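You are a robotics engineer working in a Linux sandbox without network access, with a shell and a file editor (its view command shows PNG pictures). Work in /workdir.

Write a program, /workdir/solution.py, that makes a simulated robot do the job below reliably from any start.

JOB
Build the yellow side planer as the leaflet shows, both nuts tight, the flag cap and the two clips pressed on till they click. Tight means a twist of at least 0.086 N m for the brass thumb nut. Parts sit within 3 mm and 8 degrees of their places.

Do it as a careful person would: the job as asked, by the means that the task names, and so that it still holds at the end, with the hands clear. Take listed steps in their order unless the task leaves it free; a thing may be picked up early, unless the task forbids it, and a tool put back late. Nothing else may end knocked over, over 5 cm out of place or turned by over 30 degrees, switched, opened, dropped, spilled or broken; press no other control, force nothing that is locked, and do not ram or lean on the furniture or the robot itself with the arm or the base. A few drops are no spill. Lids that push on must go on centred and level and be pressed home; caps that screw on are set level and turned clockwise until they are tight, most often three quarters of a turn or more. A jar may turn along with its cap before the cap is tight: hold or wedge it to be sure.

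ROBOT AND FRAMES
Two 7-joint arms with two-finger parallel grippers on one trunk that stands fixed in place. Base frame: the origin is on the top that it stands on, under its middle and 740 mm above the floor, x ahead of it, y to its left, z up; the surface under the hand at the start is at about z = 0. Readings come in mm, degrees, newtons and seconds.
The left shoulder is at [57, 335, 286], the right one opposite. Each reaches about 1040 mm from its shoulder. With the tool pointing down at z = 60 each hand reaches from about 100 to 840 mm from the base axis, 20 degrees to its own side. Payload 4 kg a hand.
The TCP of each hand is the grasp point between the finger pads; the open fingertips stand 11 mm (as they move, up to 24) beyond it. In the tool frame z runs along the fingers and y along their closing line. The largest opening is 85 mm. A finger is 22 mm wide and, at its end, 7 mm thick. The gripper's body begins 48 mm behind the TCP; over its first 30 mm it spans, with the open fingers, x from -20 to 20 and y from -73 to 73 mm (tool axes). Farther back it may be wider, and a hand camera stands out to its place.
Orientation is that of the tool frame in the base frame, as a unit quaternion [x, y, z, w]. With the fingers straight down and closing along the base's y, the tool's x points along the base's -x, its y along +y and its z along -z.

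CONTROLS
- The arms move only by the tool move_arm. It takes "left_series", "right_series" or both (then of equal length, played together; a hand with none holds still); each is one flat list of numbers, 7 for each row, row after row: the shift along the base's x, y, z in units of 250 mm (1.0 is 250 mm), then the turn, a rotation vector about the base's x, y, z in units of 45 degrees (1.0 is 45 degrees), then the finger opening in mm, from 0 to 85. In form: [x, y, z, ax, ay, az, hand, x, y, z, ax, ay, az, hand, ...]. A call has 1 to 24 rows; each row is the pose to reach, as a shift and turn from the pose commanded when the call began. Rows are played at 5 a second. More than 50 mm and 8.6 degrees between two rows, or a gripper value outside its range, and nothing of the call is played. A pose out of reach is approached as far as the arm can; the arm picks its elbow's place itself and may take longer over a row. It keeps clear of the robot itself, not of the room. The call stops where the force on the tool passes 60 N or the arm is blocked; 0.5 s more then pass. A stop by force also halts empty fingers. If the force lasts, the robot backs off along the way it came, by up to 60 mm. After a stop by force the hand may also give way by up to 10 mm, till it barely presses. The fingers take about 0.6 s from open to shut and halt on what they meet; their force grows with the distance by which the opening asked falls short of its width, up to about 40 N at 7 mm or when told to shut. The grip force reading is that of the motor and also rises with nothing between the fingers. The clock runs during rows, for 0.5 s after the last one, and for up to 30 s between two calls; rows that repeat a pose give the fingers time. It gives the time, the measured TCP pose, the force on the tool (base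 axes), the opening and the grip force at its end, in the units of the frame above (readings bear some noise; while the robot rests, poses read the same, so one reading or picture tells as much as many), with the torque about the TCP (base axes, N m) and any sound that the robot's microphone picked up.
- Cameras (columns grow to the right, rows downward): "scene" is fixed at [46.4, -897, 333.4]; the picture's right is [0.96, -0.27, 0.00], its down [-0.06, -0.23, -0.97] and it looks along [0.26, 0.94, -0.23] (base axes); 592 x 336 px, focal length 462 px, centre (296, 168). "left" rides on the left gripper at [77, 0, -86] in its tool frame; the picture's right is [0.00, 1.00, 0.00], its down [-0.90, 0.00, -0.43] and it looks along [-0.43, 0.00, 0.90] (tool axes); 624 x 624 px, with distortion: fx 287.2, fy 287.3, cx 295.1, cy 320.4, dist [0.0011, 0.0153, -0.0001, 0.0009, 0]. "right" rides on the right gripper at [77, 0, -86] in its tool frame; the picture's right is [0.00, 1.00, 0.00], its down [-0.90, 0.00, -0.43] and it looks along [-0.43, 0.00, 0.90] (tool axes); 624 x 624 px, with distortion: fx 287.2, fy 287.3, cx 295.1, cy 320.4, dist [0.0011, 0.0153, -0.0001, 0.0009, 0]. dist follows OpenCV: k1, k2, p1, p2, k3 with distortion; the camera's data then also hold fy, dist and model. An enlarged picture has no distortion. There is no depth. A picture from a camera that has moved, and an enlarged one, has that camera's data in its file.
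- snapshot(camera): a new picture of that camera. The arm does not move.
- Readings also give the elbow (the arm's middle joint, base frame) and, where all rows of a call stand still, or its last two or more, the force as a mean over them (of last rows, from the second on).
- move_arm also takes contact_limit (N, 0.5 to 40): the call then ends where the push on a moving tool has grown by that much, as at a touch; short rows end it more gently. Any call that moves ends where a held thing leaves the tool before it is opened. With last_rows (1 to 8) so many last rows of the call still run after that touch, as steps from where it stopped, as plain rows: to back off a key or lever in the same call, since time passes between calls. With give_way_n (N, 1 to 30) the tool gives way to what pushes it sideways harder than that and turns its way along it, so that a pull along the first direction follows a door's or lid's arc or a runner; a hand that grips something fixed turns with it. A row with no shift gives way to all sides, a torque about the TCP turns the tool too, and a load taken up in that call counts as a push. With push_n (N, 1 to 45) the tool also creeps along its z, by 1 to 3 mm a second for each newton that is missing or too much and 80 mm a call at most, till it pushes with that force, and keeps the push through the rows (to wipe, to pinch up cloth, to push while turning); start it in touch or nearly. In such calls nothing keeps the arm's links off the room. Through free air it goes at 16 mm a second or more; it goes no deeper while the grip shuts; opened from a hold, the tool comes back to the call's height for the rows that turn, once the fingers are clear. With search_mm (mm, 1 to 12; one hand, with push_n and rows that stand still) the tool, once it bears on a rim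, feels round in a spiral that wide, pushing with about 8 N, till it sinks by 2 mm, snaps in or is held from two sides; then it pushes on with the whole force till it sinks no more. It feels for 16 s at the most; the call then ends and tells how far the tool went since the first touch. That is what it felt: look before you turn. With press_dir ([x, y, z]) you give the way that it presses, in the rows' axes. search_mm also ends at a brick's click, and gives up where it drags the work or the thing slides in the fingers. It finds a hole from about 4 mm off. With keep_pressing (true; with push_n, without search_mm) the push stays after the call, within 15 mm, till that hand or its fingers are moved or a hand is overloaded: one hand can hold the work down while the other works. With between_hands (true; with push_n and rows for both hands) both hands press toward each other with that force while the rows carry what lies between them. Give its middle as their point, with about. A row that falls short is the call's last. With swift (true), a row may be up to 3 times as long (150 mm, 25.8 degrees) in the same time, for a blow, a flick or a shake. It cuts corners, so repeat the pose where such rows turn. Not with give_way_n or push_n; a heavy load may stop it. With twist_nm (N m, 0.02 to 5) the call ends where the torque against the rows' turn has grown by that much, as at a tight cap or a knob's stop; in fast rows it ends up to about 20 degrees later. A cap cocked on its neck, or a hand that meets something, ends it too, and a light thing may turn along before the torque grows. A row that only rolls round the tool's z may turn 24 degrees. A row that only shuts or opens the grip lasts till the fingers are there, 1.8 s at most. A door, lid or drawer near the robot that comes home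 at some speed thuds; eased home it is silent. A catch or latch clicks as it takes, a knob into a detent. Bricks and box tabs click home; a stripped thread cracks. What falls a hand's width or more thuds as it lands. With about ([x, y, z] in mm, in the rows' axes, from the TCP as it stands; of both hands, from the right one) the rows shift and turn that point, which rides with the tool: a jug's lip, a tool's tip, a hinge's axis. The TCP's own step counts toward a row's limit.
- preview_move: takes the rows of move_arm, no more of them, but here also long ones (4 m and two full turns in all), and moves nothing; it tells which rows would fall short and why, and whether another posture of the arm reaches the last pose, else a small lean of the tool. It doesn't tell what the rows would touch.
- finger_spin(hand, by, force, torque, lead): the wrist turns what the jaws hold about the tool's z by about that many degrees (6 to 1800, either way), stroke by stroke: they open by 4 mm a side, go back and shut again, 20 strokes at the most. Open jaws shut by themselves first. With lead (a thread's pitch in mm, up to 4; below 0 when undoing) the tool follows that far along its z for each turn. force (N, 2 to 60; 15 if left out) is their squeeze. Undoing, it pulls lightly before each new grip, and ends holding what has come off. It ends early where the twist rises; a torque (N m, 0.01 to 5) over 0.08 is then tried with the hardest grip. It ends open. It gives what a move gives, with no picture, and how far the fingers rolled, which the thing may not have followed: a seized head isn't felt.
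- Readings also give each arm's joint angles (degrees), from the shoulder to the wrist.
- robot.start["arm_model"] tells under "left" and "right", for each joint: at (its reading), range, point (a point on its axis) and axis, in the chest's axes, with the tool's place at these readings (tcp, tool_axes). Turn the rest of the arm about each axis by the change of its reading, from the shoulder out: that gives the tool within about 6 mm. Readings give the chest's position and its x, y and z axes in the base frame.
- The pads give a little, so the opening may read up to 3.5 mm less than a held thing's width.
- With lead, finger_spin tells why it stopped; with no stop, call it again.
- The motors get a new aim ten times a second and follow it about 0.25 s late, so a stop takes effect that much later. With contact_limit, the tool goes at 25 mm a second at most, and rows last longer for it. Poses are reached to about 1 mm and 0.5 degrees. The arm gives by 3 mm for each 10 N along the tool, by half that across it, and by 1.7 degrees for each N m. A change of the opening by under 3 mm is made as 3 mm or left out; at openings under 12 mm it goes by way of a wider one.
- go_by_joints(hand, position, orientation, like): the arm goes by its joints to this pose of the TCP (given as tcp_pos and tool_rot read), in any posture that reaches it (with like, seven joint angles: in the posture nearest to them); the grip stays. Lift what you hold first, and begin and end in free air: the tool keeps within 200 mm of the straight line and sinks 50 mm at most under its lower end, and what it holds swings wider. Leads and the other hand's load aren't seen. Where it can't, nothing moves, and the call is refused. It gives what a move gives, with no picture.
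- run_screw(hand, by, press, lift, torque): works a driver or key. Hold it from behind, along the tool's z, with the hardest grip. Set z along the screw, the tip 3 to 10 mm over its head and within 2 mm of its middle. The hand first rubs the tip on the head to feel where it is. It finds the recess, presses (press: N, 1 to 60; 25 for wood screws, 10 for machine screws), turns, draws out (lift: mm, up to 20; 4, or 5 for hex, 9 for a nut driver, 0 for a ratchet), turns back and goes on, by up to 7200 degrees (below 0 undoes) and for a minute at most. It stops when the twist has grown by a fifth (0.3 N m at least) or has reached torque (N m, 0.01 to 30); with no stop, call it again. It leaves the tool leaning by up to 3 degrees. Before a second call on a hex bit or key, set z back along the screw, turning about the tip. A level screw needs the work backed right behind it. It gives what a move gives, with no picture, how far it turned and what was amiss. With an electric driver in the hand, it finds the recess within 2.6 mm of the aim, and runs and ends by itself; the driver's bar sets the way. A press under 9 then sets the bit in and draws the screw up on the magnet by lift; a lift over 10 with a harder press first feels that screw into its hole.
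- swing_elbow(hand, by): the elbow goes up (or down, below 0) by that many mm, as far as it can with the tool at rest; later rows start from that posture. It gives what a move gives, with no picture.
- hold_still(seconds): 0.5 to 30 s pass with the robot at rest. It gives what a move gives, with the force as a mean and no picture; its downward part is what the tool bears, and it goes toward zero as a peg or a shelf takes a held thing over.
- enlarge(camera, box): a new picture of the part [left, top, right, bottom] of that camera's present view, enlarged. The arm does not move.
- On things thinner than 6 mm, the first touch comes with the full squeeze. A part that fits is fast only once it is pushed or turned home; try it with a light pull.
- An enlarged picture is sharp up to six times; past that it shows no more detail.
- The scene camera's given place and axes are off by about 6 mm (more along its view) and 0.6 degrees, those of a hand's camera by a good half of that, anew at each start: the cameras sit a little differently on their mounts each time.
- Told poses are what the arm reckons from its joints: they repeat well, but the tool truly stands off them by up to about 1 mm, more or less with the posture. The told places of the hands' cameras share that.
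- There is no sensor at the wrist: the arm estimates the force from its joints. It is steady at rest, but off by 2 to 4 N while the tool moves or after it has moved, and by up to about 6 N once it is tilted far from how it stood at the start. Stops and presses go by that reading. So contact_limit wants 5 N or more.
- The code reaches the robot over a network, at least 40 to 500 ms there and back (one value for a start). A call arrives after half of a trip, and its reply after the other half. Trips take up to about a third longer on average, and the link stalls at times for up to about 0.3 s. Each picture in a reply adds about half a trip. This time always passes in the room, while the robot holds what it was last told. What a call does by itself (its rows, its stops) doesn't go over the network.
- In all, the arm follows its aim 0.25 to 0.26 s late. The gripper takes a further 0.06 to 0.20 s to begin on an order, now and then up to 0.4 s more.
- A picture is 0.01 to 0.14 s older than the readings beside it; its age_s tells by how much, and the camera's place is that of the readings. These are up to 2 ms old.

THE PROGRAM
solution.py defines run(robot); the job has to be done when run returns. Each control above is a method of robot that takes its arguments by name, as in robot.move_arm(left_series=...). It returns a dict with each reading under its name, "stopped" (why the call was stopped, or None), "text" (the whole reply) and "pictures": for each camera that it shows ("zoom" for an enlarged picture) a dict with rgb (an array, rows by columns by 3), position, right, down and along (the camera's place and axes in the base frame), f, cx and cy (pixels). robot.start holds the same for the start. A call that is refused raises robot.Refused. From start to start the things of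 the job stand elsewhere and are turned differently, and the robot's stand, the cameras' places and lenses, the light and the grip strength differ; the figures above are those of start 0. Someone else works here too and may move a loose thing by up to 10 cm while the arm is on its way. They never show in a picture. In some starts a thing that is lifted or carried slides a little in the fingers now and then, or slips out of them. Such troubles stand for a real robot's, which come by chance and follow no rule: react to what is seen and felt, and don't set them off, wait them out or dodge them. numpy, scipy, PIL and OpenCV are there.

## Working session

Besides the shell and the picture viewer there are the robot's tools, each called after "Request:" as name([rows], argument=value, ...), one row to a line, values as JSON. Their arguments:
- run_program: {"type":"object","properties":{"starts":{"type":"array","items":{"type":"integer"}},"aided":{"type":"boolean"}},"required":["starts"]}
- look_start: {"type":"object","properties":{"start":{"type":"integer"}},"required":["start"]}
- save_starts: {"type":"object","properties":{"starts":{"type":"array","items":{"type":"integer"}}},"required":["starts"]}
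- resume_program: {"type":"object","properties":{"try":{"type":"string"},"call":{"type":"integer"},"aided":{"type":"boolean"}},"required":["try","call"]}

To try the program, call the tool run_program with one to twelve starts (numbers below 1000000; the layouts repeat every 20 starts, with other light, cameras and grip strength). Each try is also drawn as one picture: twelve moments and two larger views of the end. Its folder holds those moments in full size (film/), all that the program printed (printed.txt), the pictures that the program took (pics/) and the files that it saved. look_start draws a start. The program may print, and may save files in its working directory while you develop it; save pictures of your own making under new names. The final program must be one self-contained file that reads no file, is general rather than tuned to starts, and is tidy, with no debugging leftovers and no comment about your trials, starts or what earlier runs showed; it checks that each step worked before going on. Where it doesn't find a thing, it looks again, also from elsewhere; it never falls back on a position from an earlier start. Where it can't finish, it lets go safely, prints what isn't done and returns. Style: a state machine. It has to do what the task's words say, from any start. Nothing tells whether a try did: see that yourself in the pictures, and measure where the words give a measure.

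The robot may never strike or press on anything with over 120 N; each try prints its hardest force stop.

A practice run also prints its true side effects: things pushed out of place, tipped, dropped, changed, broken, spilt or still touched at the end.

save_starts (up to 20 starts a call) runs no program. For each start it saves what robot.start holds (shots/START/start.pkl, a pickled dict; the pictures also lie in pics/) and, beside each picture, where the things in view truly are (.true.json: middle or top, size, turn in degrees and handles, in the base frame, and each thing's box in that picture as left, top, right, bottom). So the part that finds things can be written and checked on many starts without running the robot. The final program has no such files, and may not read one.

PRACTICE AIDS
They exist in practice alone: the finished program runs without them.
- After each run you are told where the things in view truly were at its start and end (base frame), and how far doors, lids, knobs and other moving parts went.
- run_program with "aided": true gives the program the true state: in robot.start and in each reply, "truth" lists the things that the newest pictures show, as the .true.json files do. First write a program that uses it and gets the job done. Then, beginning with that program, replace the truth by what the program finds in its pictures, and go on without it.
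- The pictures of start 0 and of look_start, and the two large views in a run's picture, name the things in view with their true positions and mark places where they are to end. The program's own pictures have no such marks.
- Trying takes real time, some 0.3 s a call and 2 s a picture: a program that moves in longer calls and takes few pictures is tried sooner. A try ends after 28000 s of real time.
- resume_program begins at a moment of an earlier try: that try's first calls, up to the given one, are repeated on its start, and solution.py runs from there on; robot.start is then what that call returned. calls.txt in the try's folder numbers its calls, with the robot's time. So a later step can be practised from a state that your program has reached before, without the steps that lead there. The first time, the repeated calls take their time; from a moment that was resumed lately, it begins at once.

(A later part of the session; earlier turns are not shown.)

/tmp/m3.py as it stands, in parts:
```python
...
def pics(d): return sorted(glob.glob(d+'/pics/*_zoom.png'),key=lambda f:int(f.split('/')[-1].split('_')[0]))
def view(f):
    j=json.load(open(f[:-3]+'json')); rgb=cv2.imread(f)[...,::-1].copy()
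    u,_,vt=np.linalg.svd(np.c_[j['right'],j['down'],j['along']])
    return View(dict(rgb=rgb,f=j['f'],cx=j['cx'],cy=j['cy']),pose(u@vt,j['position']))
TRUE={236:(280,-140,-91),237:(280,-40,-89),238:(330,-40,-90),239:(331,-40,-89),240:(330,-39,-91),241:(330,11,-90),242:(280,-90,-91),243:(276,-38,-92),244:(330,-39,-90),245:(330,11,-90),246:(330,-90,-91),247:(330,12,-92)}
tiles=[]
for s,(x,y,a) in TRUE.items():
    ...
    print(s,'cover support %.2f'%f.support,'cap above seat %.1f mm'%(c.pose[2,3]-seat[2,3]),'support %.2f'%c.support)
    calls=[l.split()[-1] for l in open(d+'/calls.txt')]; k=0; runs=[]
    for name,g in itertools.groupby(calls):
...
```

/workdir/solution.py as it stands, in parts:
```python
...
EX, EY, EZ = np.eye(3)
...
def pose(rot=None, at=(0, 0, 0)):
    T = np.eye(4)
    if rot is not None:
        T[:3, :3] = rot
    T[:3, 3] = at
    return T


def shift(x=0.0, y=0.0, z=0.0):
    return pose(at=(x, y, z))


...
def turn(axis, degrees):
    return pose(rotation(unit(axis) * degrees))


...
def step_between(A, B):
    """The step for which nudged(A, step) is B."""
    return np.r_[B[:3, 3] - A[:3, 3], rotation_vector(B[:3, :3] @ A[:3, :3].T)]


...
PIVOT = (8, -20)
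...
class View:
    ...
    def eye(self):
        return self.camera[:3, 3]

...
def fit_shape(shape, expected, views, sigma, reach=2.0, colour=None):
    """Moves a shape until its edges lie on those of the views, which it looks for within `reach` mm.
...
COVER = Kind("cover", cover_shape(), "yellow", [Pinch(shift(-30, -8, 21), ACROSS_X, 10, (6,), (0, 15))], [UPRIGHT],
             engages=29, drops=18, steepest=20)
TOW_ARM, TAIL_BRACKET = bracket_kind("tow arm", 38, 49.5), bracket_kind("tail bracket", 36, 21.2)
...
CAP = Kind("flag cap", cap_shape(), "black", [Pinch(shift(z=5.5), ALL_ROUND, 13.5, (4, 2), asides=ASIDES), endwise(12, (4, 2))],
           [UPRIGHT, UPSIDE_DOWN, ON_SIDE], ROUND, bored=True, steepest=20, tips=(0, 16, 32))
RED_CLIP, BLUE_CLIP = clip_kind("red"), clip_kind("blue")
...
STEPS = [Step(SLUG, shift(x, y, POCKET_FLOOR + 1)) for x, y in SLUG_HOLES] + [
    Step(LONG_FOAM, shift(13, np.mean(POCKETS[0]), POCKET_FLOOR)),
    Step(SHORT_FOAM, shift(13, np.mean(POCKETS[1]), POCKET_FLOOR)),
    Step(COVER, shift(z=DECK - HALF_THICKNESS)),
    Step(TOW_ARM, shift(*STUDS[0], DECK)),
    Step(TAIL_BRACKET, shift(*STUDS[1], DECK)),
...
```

Request:
run_program(starts=[248,249,250,251,252,253,254,255])

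```text
start 248: the program ran to its end; ended at 1714 s after 592 calls; force stops 0; side effects: none; picture: runs/051_start248/film.png
truly, at the start (base frame, mm): ballast slug middle [277.0, 286.0, 27.0], turned -90.0 degrees; ballast slug middle [173.0, 262.0, 9.0], turned -23.0 degrees; ballast slug middle [152.0, 202.0, 9.0], turned 142.0 degrees; ballast slug middle [223.0, 281.0, 27.0], turned 178.0 degrees; short foam float middle [335.0, 300.0, 27.0], turned -90.0 degrees; long foam float middle [335.0, 180.0, 27.0], turned -90.0 degrees; planer cover middle [455.0, 205.0, 33.0], turned -90.0 degrees; tow arm middle [414.0, -159.0, 48.0], turned 98.0 degrees; tail bracket middle [298.0, -414.0, 34.0], turned 129.0 degrees; strike flag middle [376.0, -294.0, 31.0], turned -180.0 degrees; red release clip middle [251.0, -254.0, 25.0], turned -35.0 degrees; blue release clip middle [160.0, -380.0, 8.0], turned 131.0 degrees; brass thumb nut middle [325.0, -220.0, 25.0], turned -90.0 degrees; brass thumb nut middle [173.0, -204.0, 7.0], turned -178.0 degrees; flag cap middle [236.0, 22.0, 24.0], turned -148.0 degrees; planer leaflet middle [637.0, -63.0, 133.0], turned -91.0 degrees
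truly, at the end (base frame, mm): ballast slug middle [300.0, -130.0, 31.0], turned -105.0 degrees; ballast slug middle [300.0, -80.0, 31.0], turned 171.0 degrees; short foam float middle [342.0, 26.0, 31.0], turned 1.0 degrees; long foam float middle [344.0, -77.0, 31.0], turned -89.0 degrees; planer cover middle [330.0, -40.0, 47.0], turned -89.0 degrees; tow arm middle [342.0, 9.0, 74.0], turned -87.0 degrees; tail bracket middle [344.0, -130.0, 60.0], turned -89.0 degrees; strike flag middle [392.0, -78.0, 48.0], turned -89.0 degrees; red release clip middle [341.0, 28.0, 116.0], turned 91.0 degrees; blue release clip middle [344.0, -111.0, 88.0], turned -89.0 degrees; brass thumb nut middle [343.0, -9.0, 57.0], turned -105.0 degrees; brass thumb nut middle [344.0, -147.0, 57.0], turned 162.0 degrees; flag cap middle [338.0, -60.0, 60.0], turned -147.0 degrees
CARRY: the left arm was stopped: stopped in row 5 (left hand): the held thing left the tool; the commanded pose is now the measured one
APPROACH: the slug is not where it was seen
RELEASE: the slug is caught above its seat; it is taken anew
GRASP: the left arm was stopped: stopped in row 3 (left hand): the held thing left the tool; the commanded pose is now the measured one
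The planer is built.

start 249: the program ran to its end; ended at 1389 s after 524 calls; force stops 0; side effects: none; picture: runs/051_start249/film.png
truly, at the start (base frame, mm): ballast slug middle [151.0, 306.0, 9.0], turned 55.0 degrees; ballast slug middle [188.0, 233.0, 9.0], turned -23.0 degrees; ballast slug middle [319.0, 186.0, 27.0], turned -43.0 degrees; ballast slug middle [214.0, 349.0, 27.0], turned -80.0 degrees; short foam float middle [335.0, 350.0, 27.0], turned -90.0 degrees; long foam float middle [335.0, 259.0, 27.0], turned -172.0 degrees; planer cover middle [455.0, 255.0, 33.0], turned -90.0 degrees; tow arm middle [489.0, -212.0, 48.0], turned -94.0 degrees; tail bracket middle [445.0, -328.0, 34.0], turned -146.0 degrees; strike flag middle [376.0, -244.0, 31.0], turned -180.0 degrees; red release clip middle [173.0, -1.0, 7.0], turned 19.0 degrees; blue release clip middle [221.0, -319.0, 25.0], turned -115.0 degrees; brass thumb nut middle [398.0, 19.0, 25.0], turned -5.0 degrees; brass thumb nut middle [166.0, -141.0, 7.0], turned 169.0 degrees; flag cap middle [183.0, 86.0, 6.0], turned 111.0 degrees; planer hull middle [330.0, 10.0, 39.0], turned -90.0 degrees
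truly, at the end (base frame, mm): ballast slug middle [297.0, -79.0, 31.0], turned -46.0 degrees; short foam float middle [344.0, 75.0, 31.0], turned -92.0 degrees; long foam float middle [342.0, -27.0, 31.0], turned -91.0 degrees; planer cover middle [330.0, 11.0, 47.0], turned -91.0 degrees; tow arm middle [344.0, 59.0, 74.0], turned -92.0 degrees; tail bracket middle [341.0, -80.0, 60.0], turned -92.0 degrees; strike flag middle [390.0, -29.0, 48.0], turned -91.0 degrees; red release clip middle [345.0, 78.0, 116.0], turned -91.0 degrees; blue release clip middle [342.0, -62.0, 88.0], turned -90.0 degrees; brass thumb nut middle [341.0, -98.0, 57.0], turned -20.0 degrees; brass thumb nut middle [343.0, 40.0, 57.0], turned 142.0 degrees
GRASP: the fingers did not shut on the slug
CARRY: the left arm was stopped: stopped in row 4 (left hand): the held thing left the tool; the commanded pose is now the measured one
The planer is built.

start 250: the program ran to its end; ended at 1575 s after 564 calls; force stops 0; side effects: none; picture: runs/051_start250/film.png
truly, at the start (base frame, mm): ballast slug middle [193.0, 242.0, 9.0], turned 179.0 degrees; ballast slug middle [201.0, 349.0, 9.0], turned -37.0 degrees; ballast slug middle [236.0, 338.0, 27.0], turned -180.0 degrees; ballast slug middle [201.0, 286.0, 9.0], turned 171.0 degrees; short foam float middle [306.0, 331.0, 27.0], turned 9.0 degrees; long foam float middle [321.0, 233.0, 27.0], turned -90.0 degrees; planer cover middle [450.0, 287.0, 33.0], turned 84.0 degrees; tow arm middle [487.0, 41.0, 48.0], turned 88.0 degrees; tail bracket middle [309.0, -314.0, 34.0], turned 81.0 degrees; strike flag middle [376.0, -244.0, 31.0], turned -180.0 degrees; red release clip middle [259.0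, -56.0, 25.0], turned 140.0 degrees; blue release clip middle [199.0, -363.0, 8.0], turned -102.0 degrees; brass thumb nut middle [443.0, -76.0, 25.0], turned -27.0 degrees; brass thumb nut middle [261.0, -93.0, 25.0], turned -96.0 degrees; flag cap middle [182.0, -262.0, 6.0], turned 73.0 degrees; planer leaflet middle [625.0, 10.0, 133.0], turned -90.0 degrees
truly, at the end (base frame, mm): short foam float middle [344.0, 76.0, 31.0], turned 89.0 degrees; long foam float middle [343.0, -26.0, 31.0], turned -90.0 degrees; planer cover middle [330.0, 11.0, 47.0], turned -90.0 degrees; tow arm middle [343.0, 59.0, 74.0], turned -90.0 degrees; tail bracket middle [343.0, -79.0, 60.0], turned -91.0 degrees; strike flag middle [392.0, -29.0, 48.0], turned -91.0 degrees; red release clip middle [343.0, 78.0, 116.0], turned -91.0 degrees; blue release clip middle [344.0, -61.0, 88.0], turned 90.0 degrees; brass thumb nut middle [344.0, 41.0, 57.0], turned -35.0 degrees; brass thumb nut middle [343.0, -97.0, 57.0], turned -133.0 degrees
GRASP: the fingers did not shut on the blue clip
The planer is built.

start 251: the program ran to its end; ended at 1572 s after 562 calls; force stops 0; side effects: none; picture: runs/051_start251/film.png
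truly, at the start (base frame, mm): ballast slug middle [198.0, 252.0, 9.0], turned 57.0 degrees; ballast slug middle [388.0, 284.0, 27.0], turned 21.0 degrees; ballast slug middle [174.0, 313.0, 9.0], turned 39.0 degrees; ballast slug middle [263.0, 285.0, 27.0], turned 69.0 degrees; short foam float middle [318.0, 342.0, 27.0], turned -173.0 degrees; long foam float middle [335.0, 230.0, 27.0], turned -90.0 degrees; planer cover middle [455.0, 255.0, 33.0], turned -90.0 degrees; tow arm middle [461.0, -181.0, 48.0], turned 26.0 degrees; tail bracket middle [504.0, -315.0, 34.0], turned 39.0 degrees; strike flag middle [376.0, -244.0, 31.0], turned -180.0 degrees; red release clip middle [240.0, -72.0, 25.0], turned 90.0 degrees; blue release clip middle [186.0, -329.0, 7.0], turned -139.0 degrees; brass thumb nut middle [459.0, 103.0, 25.0], turned 156.0 degrees; brass thumb nut middle [173.0, -197.0, 7.0], turned 65.0 degrees; flag cap middle [220.0, -226.0, 24.0], turned -122.0 degrees; planer leaflet middle [630.0, 4.0, 133.0], turned -89.0 degrees
truly, at the end (base frame, mm): ballast slug middle [301.0, -80.0, 31.0], turned 16.0 degrees; ballast slug middle [298.0, 70.0, 31.0], turned 139.0 degrees; short foam float middle [342.0, 76.0, 31.0], turned -179.0 degrees; long foam float middle [344.0, -27.0, 31.0], turned -89.0 degrees; planer cover middle [330.0, 11.0, 47.0], turned -89.0 degrees; tow arm middle [343.0, 59.0, 74.0], turned -91.0 degrees; tail bracket middle [344.0, -80.0, 60.0], turned -89.0 degrees; strike flag middle [392.0, -27.0, 48.0], turned -90.0 degrees; red release clip middle [343.0, 79.0, 116.0], turned 90.0 degrees; blue release clip middle [344.0, -61.0, 88.0], turned -89.0 degrees; brass thumb nut middle [343.0, 41.0, 57.0], turned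 138.0 degrees; brass thumb nut middle [345.0, -97.0, 57.0], turned 46.0 degrees; flag cap middle [338.0, -9.0, 60.0], turned -130.0 degrees
CARRY: the left arm was stopped: stopped in row 6 (left hand): the held thing left the tool; the commanded pose is now the measured one
CARRY: the right arm was stopped: stopped in row 11 (right hand): the held thing left the tool; the commanded pose is now the measured one
The planer is built.

start 252: the program ran to its end; ended at 1203 s after 497 calls; force stops 0; side effects: none; picture: runs/051_start252/film.png
truly, at the start (base frame, mm): ballast slug middle [331.0, 290.0, 27.0], turned 162.0 degrees; ballast slug middle [144.0, 291.0, 9.0], turned 24.0 degrees; short foam float middle [104.0, 212.0, 9.0], turned -16.0 degrees; long foam float middle [285.0, 180.0, 27.0], turned -90.0 degrees; planer cover middle [405.0, 205.0, 33.0], turned -90.0 degrees; tow arm middle [407.0, -176.0, 48.0], turned 43.0 degrees; tail bracket middle [486.0, -406.0, 25.0], turned 1.0 degrees; strike flag middle [326.0, -294.0, 31.0], turned -180.0 degrees; red release clip middle [216.0, -253.0, 25.0], turned -10.0 degrees; blue release clip middle [142.0, -378.0, 7.0], turned 150.0 degrees; brass thumb nut middle [351.0, 51.0, 25.0], turned -148.0 degrees; brass thumb nut middle [104.0, -171.0, 7.0], turned -139.0 degrees; planer leaflet middle [586.0, -60.0, 133.0], turned -90.0 degrees; planer project board middle [310.0, -40.0, 14.0], turned -90.0 degrees; planer hull middle [280.0, -40.0, 39.0], turned -90.0 degrees
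truly, at the end (base frame, mm): ballast slug middle [247.0, -129.0, 31.0], turned 153.0 degrees; long foam float middle [292.0, -77.0, 31.0], turned -91.0 degrees; planer cover middle [280.0, -39.0, 47.0], turned -91.0 degrees; tow arm middle [293.0, 10.0, 74.0], turned -92.0 degrees; tail bracket middle [292.0, -129.0, 60.0], turned -92.0 degrees; strike flag middle [341.0, -79.0, 48.0], turned -92.0 degrees; red release clip middle [294.0, 29.0, 116.0], turned -92.0 degrees; blue release clip middle [292.0, -111.0, 88.0], turned -91.0 degrees; brass thumb nut middle [293.0, -9.0, 57.0], turned -110.0 degrees; brass thumb nut middle [291.0, -147.0, 57.0], turned -165.0 degrees
The planer is built.

start 253: the program ran to its end; ended at 1270 s after 502 calls; force stops 0; side effects: none; picture: runs/051_start253/film.png
truly, at the start (base frame, mm): ballast slug middle [387.0, 203.0, 27.0], turned 172.0 degrees; ballast slug middle [259.0, 229.0, 27.0], turned 150.0 degrees; short foam float middle [235.0, 294.0, 27.0], turned 88.0 degrees; long foam float middle [333.0, 140.0, 27.0], turned -3.0 degrees; planer cover middle [455.0, 205.0, 33.0], turned -90.0 degrees; tow arm middle [479.0, -44.0, 48.0], turned -116.0 degrees; tail bracket middle [463.0, -307.0, 34.0], turned 141.0 degrees; strike flag middle [377.0, -294.0, 31.0], turned -180.0 degrees; red release clip middle [171.0, -245.0, 7.0], turned -64.0 degrees; blue release clip middle [185.0, -378.0, 7.0], turned 162.0 degrees; brass thumb nut middle [478.0, -118.0, 25.0], turned -56.0 degrees; brass thumb nut middle [158.0, -188.0, 7.0], turned 75.0 degrees; flag cap middle [235.0, -4.0, 24.0], turned 174.0 degrees; planer leaflet middle [624.0, -70.0, 133.0], turned -90.0 degrees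; planer hull middle [330.0, -40.0, 39.0], turned -90.0 degrees; planer project board middle [360.0, -40.0, 14.0], turned -90.0 degrees
truly, at the end (base frame, mm): ballast slug middle [300.0, -80.0, 31.0], turned 177.0 degrees; long foam float middle [344.0, -77.0, 31.0], turned -89.0 degrees; planer cover middle [330.0, -40.0, 47.0], turned -89.0 degrees; tow arm middle [342.0, 9.0, 74.0], turned -89.0 degrees; tail bracket middle [345.0, -130.0, 60.0], turned -90.0 degrees; strike flag middle [392.0, -77.0, 48.0], turned -89.0 degrees; red release clip middle [342.0, 29.0, 116.0], turned -89.0 degrees; blue release clip middle [345.0, -111.0, 88.0], turned 91.0 degrees; brass thumb nut middle [343.0, -9.0, 57.0], turned -81.0 degrees; brass thumb nut middle [345.0, -147.0, 57.0], turned 65.0 degrees; flag cap middle [338.0, -59.0, 60.0], turned -179.0 degrees
The planer is built.

start 254: the program ran to its end; ended at 1172 s after 473 calls; force stops 0; side effects: none; picture: runs/051_start254/film.png
truly, at the start (base frame, mm): ballast slug middle [192.0, 292.0, 9.0], turned 140.0 degrees; ballast slug middle [201.0, 190.0, 9.0], turned 79.0 degrees; ballast slug middle [155.0, 285.0, 9.0], turned -94.0 degrees; ballast slug middle [164.0, 233.0, 9.0], turned 23.0 degrees; short foam float middle [223.0, 243.0, 27.0], turned 86.0 degrees; long foam float middle [318.0, 178.0, 27.0], turned 93.0 degrees; planer cover middle [455.0, 205.0, 33.0], turned -90.0 degrees; tow arm middle [416.0, 19.0, 48.0], turned 99.0 degrees; tail bracket middle [346.0, -382.0, 34.0], turned -177.0 degrees; strike flag middle [377.0, -294.0, 31.0], turned -180.0 degrees; red release clip middle [187.0, -208.0, 8.0], turned -108.0 degrees; blue release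 clip middle [185.0, -371.0, 7.0], turned 97.0 degrees; brass thumb nut middle [404.0, -107.0, 25.0], turned 91.0 degrees; brass thumb nut middle [231.0, -307.0, 25.0], turned -27.0 degrees; planer leaflet middle [628.0, -52.0, 133.0], turned -90.0 degrees; planer hull middle [330.0, -40.0, 39.0], turned -90.0 degrees
truly, at the end (base frame, mm): ballast slug middle [298.0, 20.0, 31.0], turned 0.0 degrees; short foam float middle [342.0, 26.0, 31.0], turned 91.0 degrees; long foam float middle [344.0, -77.0, 31.0], turned 91.0 degrees; planer cover middle [330.0, -40.0, 47.0], turned -89.0 degrees; tow arm middle [342.0, 8.0, 74.0], turned -88.0 degrees; tail bracket middle [344.0, -130.0, 60.0], turned -89.0 degrees; strike flag middle [392.0, -79.0, 48.0], turned -90.0 degrees; red release clip middle [341.0, 28.0, 116.0], turned 91.0 degrees; blue release clip middle [344.0, -112.0, 88.0], turned -89.0 degrees; brass thumb nut middle [343.0, -10.0, 57.0], turned 16.0 degrees; brass thumb nut middle [344.0, -148.0, 57.0], turned -45.0 degrees
The planer is built.

start 255: the program ran to its end; ended at 1565 s after 600 calls; force stops 0; side effects: none; picture: runs/051_start255/film.png
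truly, at the start (base frame, mm): ballast slug middle [176.0, 277.0, 7.0], turned 89.0 degrees; ballast slug middle [389.0, 199.0, 27.0], turned 11.0 degrees; ballast slug middle [182.0, 345.0, 9.0], turned 175.0 degrees; ballast slug middle [336.0, 189.0, 27.0], turned -44.0 degrees; short foam float middle [269.0, 341.0, 27.0], turned 178.0 degrees; long foam float middle [164.0, 202.0, 19.0], turned -180.0 degrees; planer cover middle [455.0, 255.0, 33.0], turned -90.0 degrees; tow arm middle [414.0, -148.0, 48.0], turned 166.0 degrees; tail bracket middle [493.0, -359.0, 34.0], turned -13.0 degrees; strike flag middle [376.0, -244.0, 31.0], turned -180.0 degrees; red release clip middle [316.0, -238.0, 25.0], turned -62.0 degrees; blue release clip middle [269.0, -303.0, 25.0], turned 23.0 degrees; brass thumb nut middle [491.0, -87.0, 25.0], turned -112.0 degrees; brass thumb nut middle [259.0, -17.0, 25.0], turned -85.0 degrees; flag cap middle [177.0, -78.0, 7.0], turned -85.0 degrees; planer hull middle [330.0, 10.0, 39.0], turned -90.0 degrees
truly, at the end (base frame, mm): ballast slug middle [299.0, 70.0, 31.0], turned 63.0 degrees; ballast slug middle [299.0, -30.0, 31.0], turned 9.0 degrees; ballast slug middle [299.0, 20.0, 31.0], turned 172.0 degrees; ballast slug middle [299.0, -80.0, 31.0], turned -43.0 degrees; short foam float middle [343.0, 75.0, 31.0], turned -90.0 degrees; long foam float middle [343.0, -27.0, 31.0], turned -90.0 degrees; planer cover middle [330.0, 10.0, 47.0], turned -90.0 degrees; tail bracket middle [343.0, -80.0, 60.0], turned -91.0 degrees; strike flag middle [391.0, -29.0, 48.0], turned -90.0 degrees; blue release clip middle [343.0, -62.0, 88.0], turned -90.0 degrees; brass thumb nut middle [343.0, 40.0, 57.0], turned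 -139.0 degrees; brass thumb nut middle [343.0, -98.0, 57.0], turned -105.0 degrees
GRASP: the right arm was stopped: stopped in row 4 (right hand): the held thing left the tool; the commanded pose is now the measured one
CARRY: the left arm was stopped: stopped in row 24 (left hand): the held thing left the tool; the commanded pose is now the measured one
GRASP: the left arm was stopped: stopped in row 4 (left hand): the held thing left the tool; the commanded pose is now the measured one
The planer is built.
```

```bash
cd /workdir; cat > /tmp/m5.py <<'E'
src=open('/tmp/m3.py').read(); exec(src[:src.index('tiles=[]')])
TRUE={248:(330,-40,-89),249:(330,11,-91),250:(330,11,-90),251:(330,11,-89),252:(280,-39,-91),253:(330,-40,-89),254:(330,-40,-89),255:(330,10,-90)}
tiles=[]
for s,(x,y,a) in TRUE.items():
    d=f'runs/051_start{s}'; P=pics(d); v=view(P[-4]); best=None
    for dx,dy,dz in itertools.product((-4,0,4),(-3,0,3),(-4,0,4)):
        f=fit_shape(COVER.shape,shift(x+dx,y+dy,31.6+dz)@turn(EZ,a+90),[v],(5,5,5,1,1,1),2.5)
        best=f if best is None or f.support>best.support else best
    f=fit_shape(COVER.shape,best.pose,[v],(5,5,5,1,1,1),1.0); hull=f.pose@shift(z=-13.6)
    seat=f.pose@shift(*PIVOT,13+9.3); c=fit_shape(CAP.shape,seat,[view(P[-3])],(0.03,0.5,3,.2,.2,.2),1.5)
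    w=view(P[-2]); t=fit_shape(TOW_ARM.shape,hull@STEPS[7].seat,[v],(1,1,.2,.3,.3,3),1.5); rs=t.pose@shift(0,38,49.5)
    r=fit_shape(RED_CLIP.shape,rs,[w],(0.1,0.1,3,.3,.3,4),2.0)
    print(s,'cover %.2f'%f.support,'cap %.1f mm (%.2f)'%(c.pose[2,3]-seat[2,3],c.support),'tow',step_between(hull@STEPS[7].seat,t.pose),'(%.2f)'%t.support,'red above peg seat %.1f (%.2f)'%(r.pose[2,3]-rs[2,3],r.support))
    calls=[l.split()[-1] for l in open(d+'/calls.txt')]; k=0; pre=None
    for name,g in itertools.groupby(calls):
        n=len(list(g))
        if name=='enlarge':
            if n==7 and abs(view(P[k]).eye[2]-280)<15: pre=k
            k+=n
    for p in (P[pre],P[-4]):
        im=cv2.resize(cv2.imread(p),(400,400),interpolation=cv2.INTER_AREA)[70:370]; cv2.putText(im,str(s),(4,18),0,0.6,(255,255,255),2); tiles.append(im)
cv2.imwrite('v/end051.jpg',np.vstack([np.hstack(tiles[k:k+4]) for k in range(0,16,4)]),[1,88])
E
python3 /tmp/m5.py; md5sum solution.py runs/051_start255/solution.py; cat runs/05[01]*/printed.txt | cut -d: -f1,2 | sed 's/the \(left\|right\) arm/arm/' | sort | uniq -c; grep -l "left the tool\|slipped" runs/05[01]*/printed.txt | wc -l; grep -l "did not shut" runs/05[01]*/printed.txt | wc -l; grep -l "caught" runs/05[01]*/printed.txt | wc -l
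```

```text
248 cover 0.79 cap 0.8 mm (0.84) tow [ 0.7  0.2  0.  -0.   0.   1.9] (0.67) red above peg seat 0.0 (0.92)
249 cover 0.83 cap 0.5 mm (0.85) tow [ 0.4  0.   0.   0.   0.  -1.2] (0.73) red above peg seat -0.2 (0.91)
250 cover 0.82 cap 0.8 mm (0.84) tow [ 0.4 -0.1 -0.  -0.   0.   0.4] (0.66) red above peg seat -0.2 (0.91)
251 cover 0.84 cap 0.7 mm (0.81) tow [ 0.2  0.   0.   0.   0.  -1.6] (0.67) red above peg seat -0.2 (0.90)
252 cover 0.84 cap 0.8 mm (0.80) tow [ 0.1 -0.  -0.   0.   0.  -1.4] (0.67) red above peg seat 0.2 (0.91)
253 cover 0.82 cap 1.0 mm (0.83) tow [ 0.2  0.2  0.   0.  -0.  -0.2] (0.69) red above peg seat 0.1 (0.91)
254 cover 0.85 cap 0.9 mm (0.79) tow [ 0.7  0.2  0.  -0.  -0.   1.8] (0.70) red above peg seat 0.0 (0.91)
255 cover 0.85 cap 0.7 mm (0.82) tow [ 0.6 -0.   0.  -0.   0.   1.1] (0.67) red above peg seat -0.2 (0.90)
88c411b858564ae1b64f2f3f637e733e  solution.py
88c411b858564ae1b64f2f3f637e733e  runs/051_start255/solution.py
      1 APPROACH: the slug is not where it was seen
     12 CARRY: arm was stopped
      6 GRASP: arm was stopped
      1 GRASP: the fingers did not shut on the blue clip
      3 GRASP: the fingers did not shut on the slug
      1 GRASP: the fingers did not shut on the thumb nut
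      1 GRASP: the thumb nut has slipped out of the fingers
      2 RELEASE: the slug is caught above its seat; it is taken anew
     20 The planer is built.
9
3
2
```

View /workdir/v/end051.jpg

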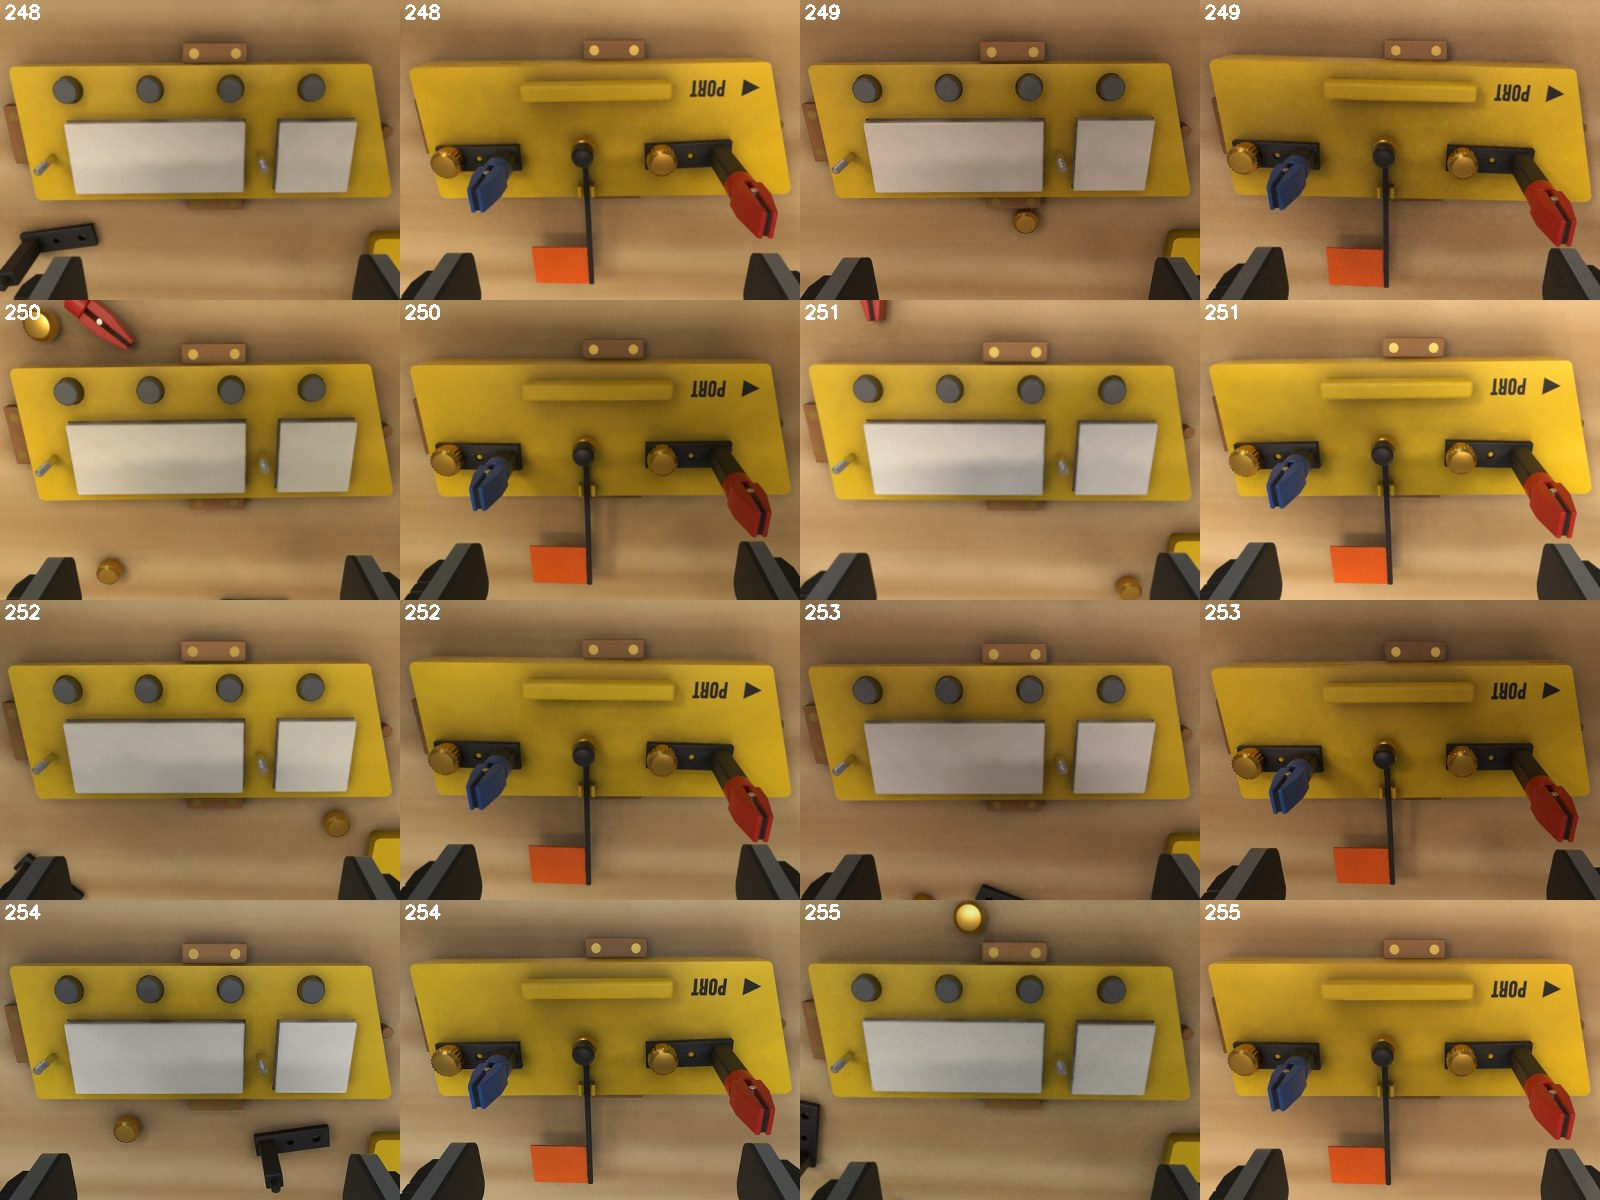

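```bash
cd /workdir && md5sum solution.py && wc -l solution.py && python3 -c "import ast;ast.parse(open('solution.py').read());print('parses')" && grep -nE "open\(|pickle|np\.load|imread|\"truth\"|'truth'" solution.py | head
```

```text
88c411b858564ae1b64f2f3f637e733e  solution.py
2637 solution.py
parses
```

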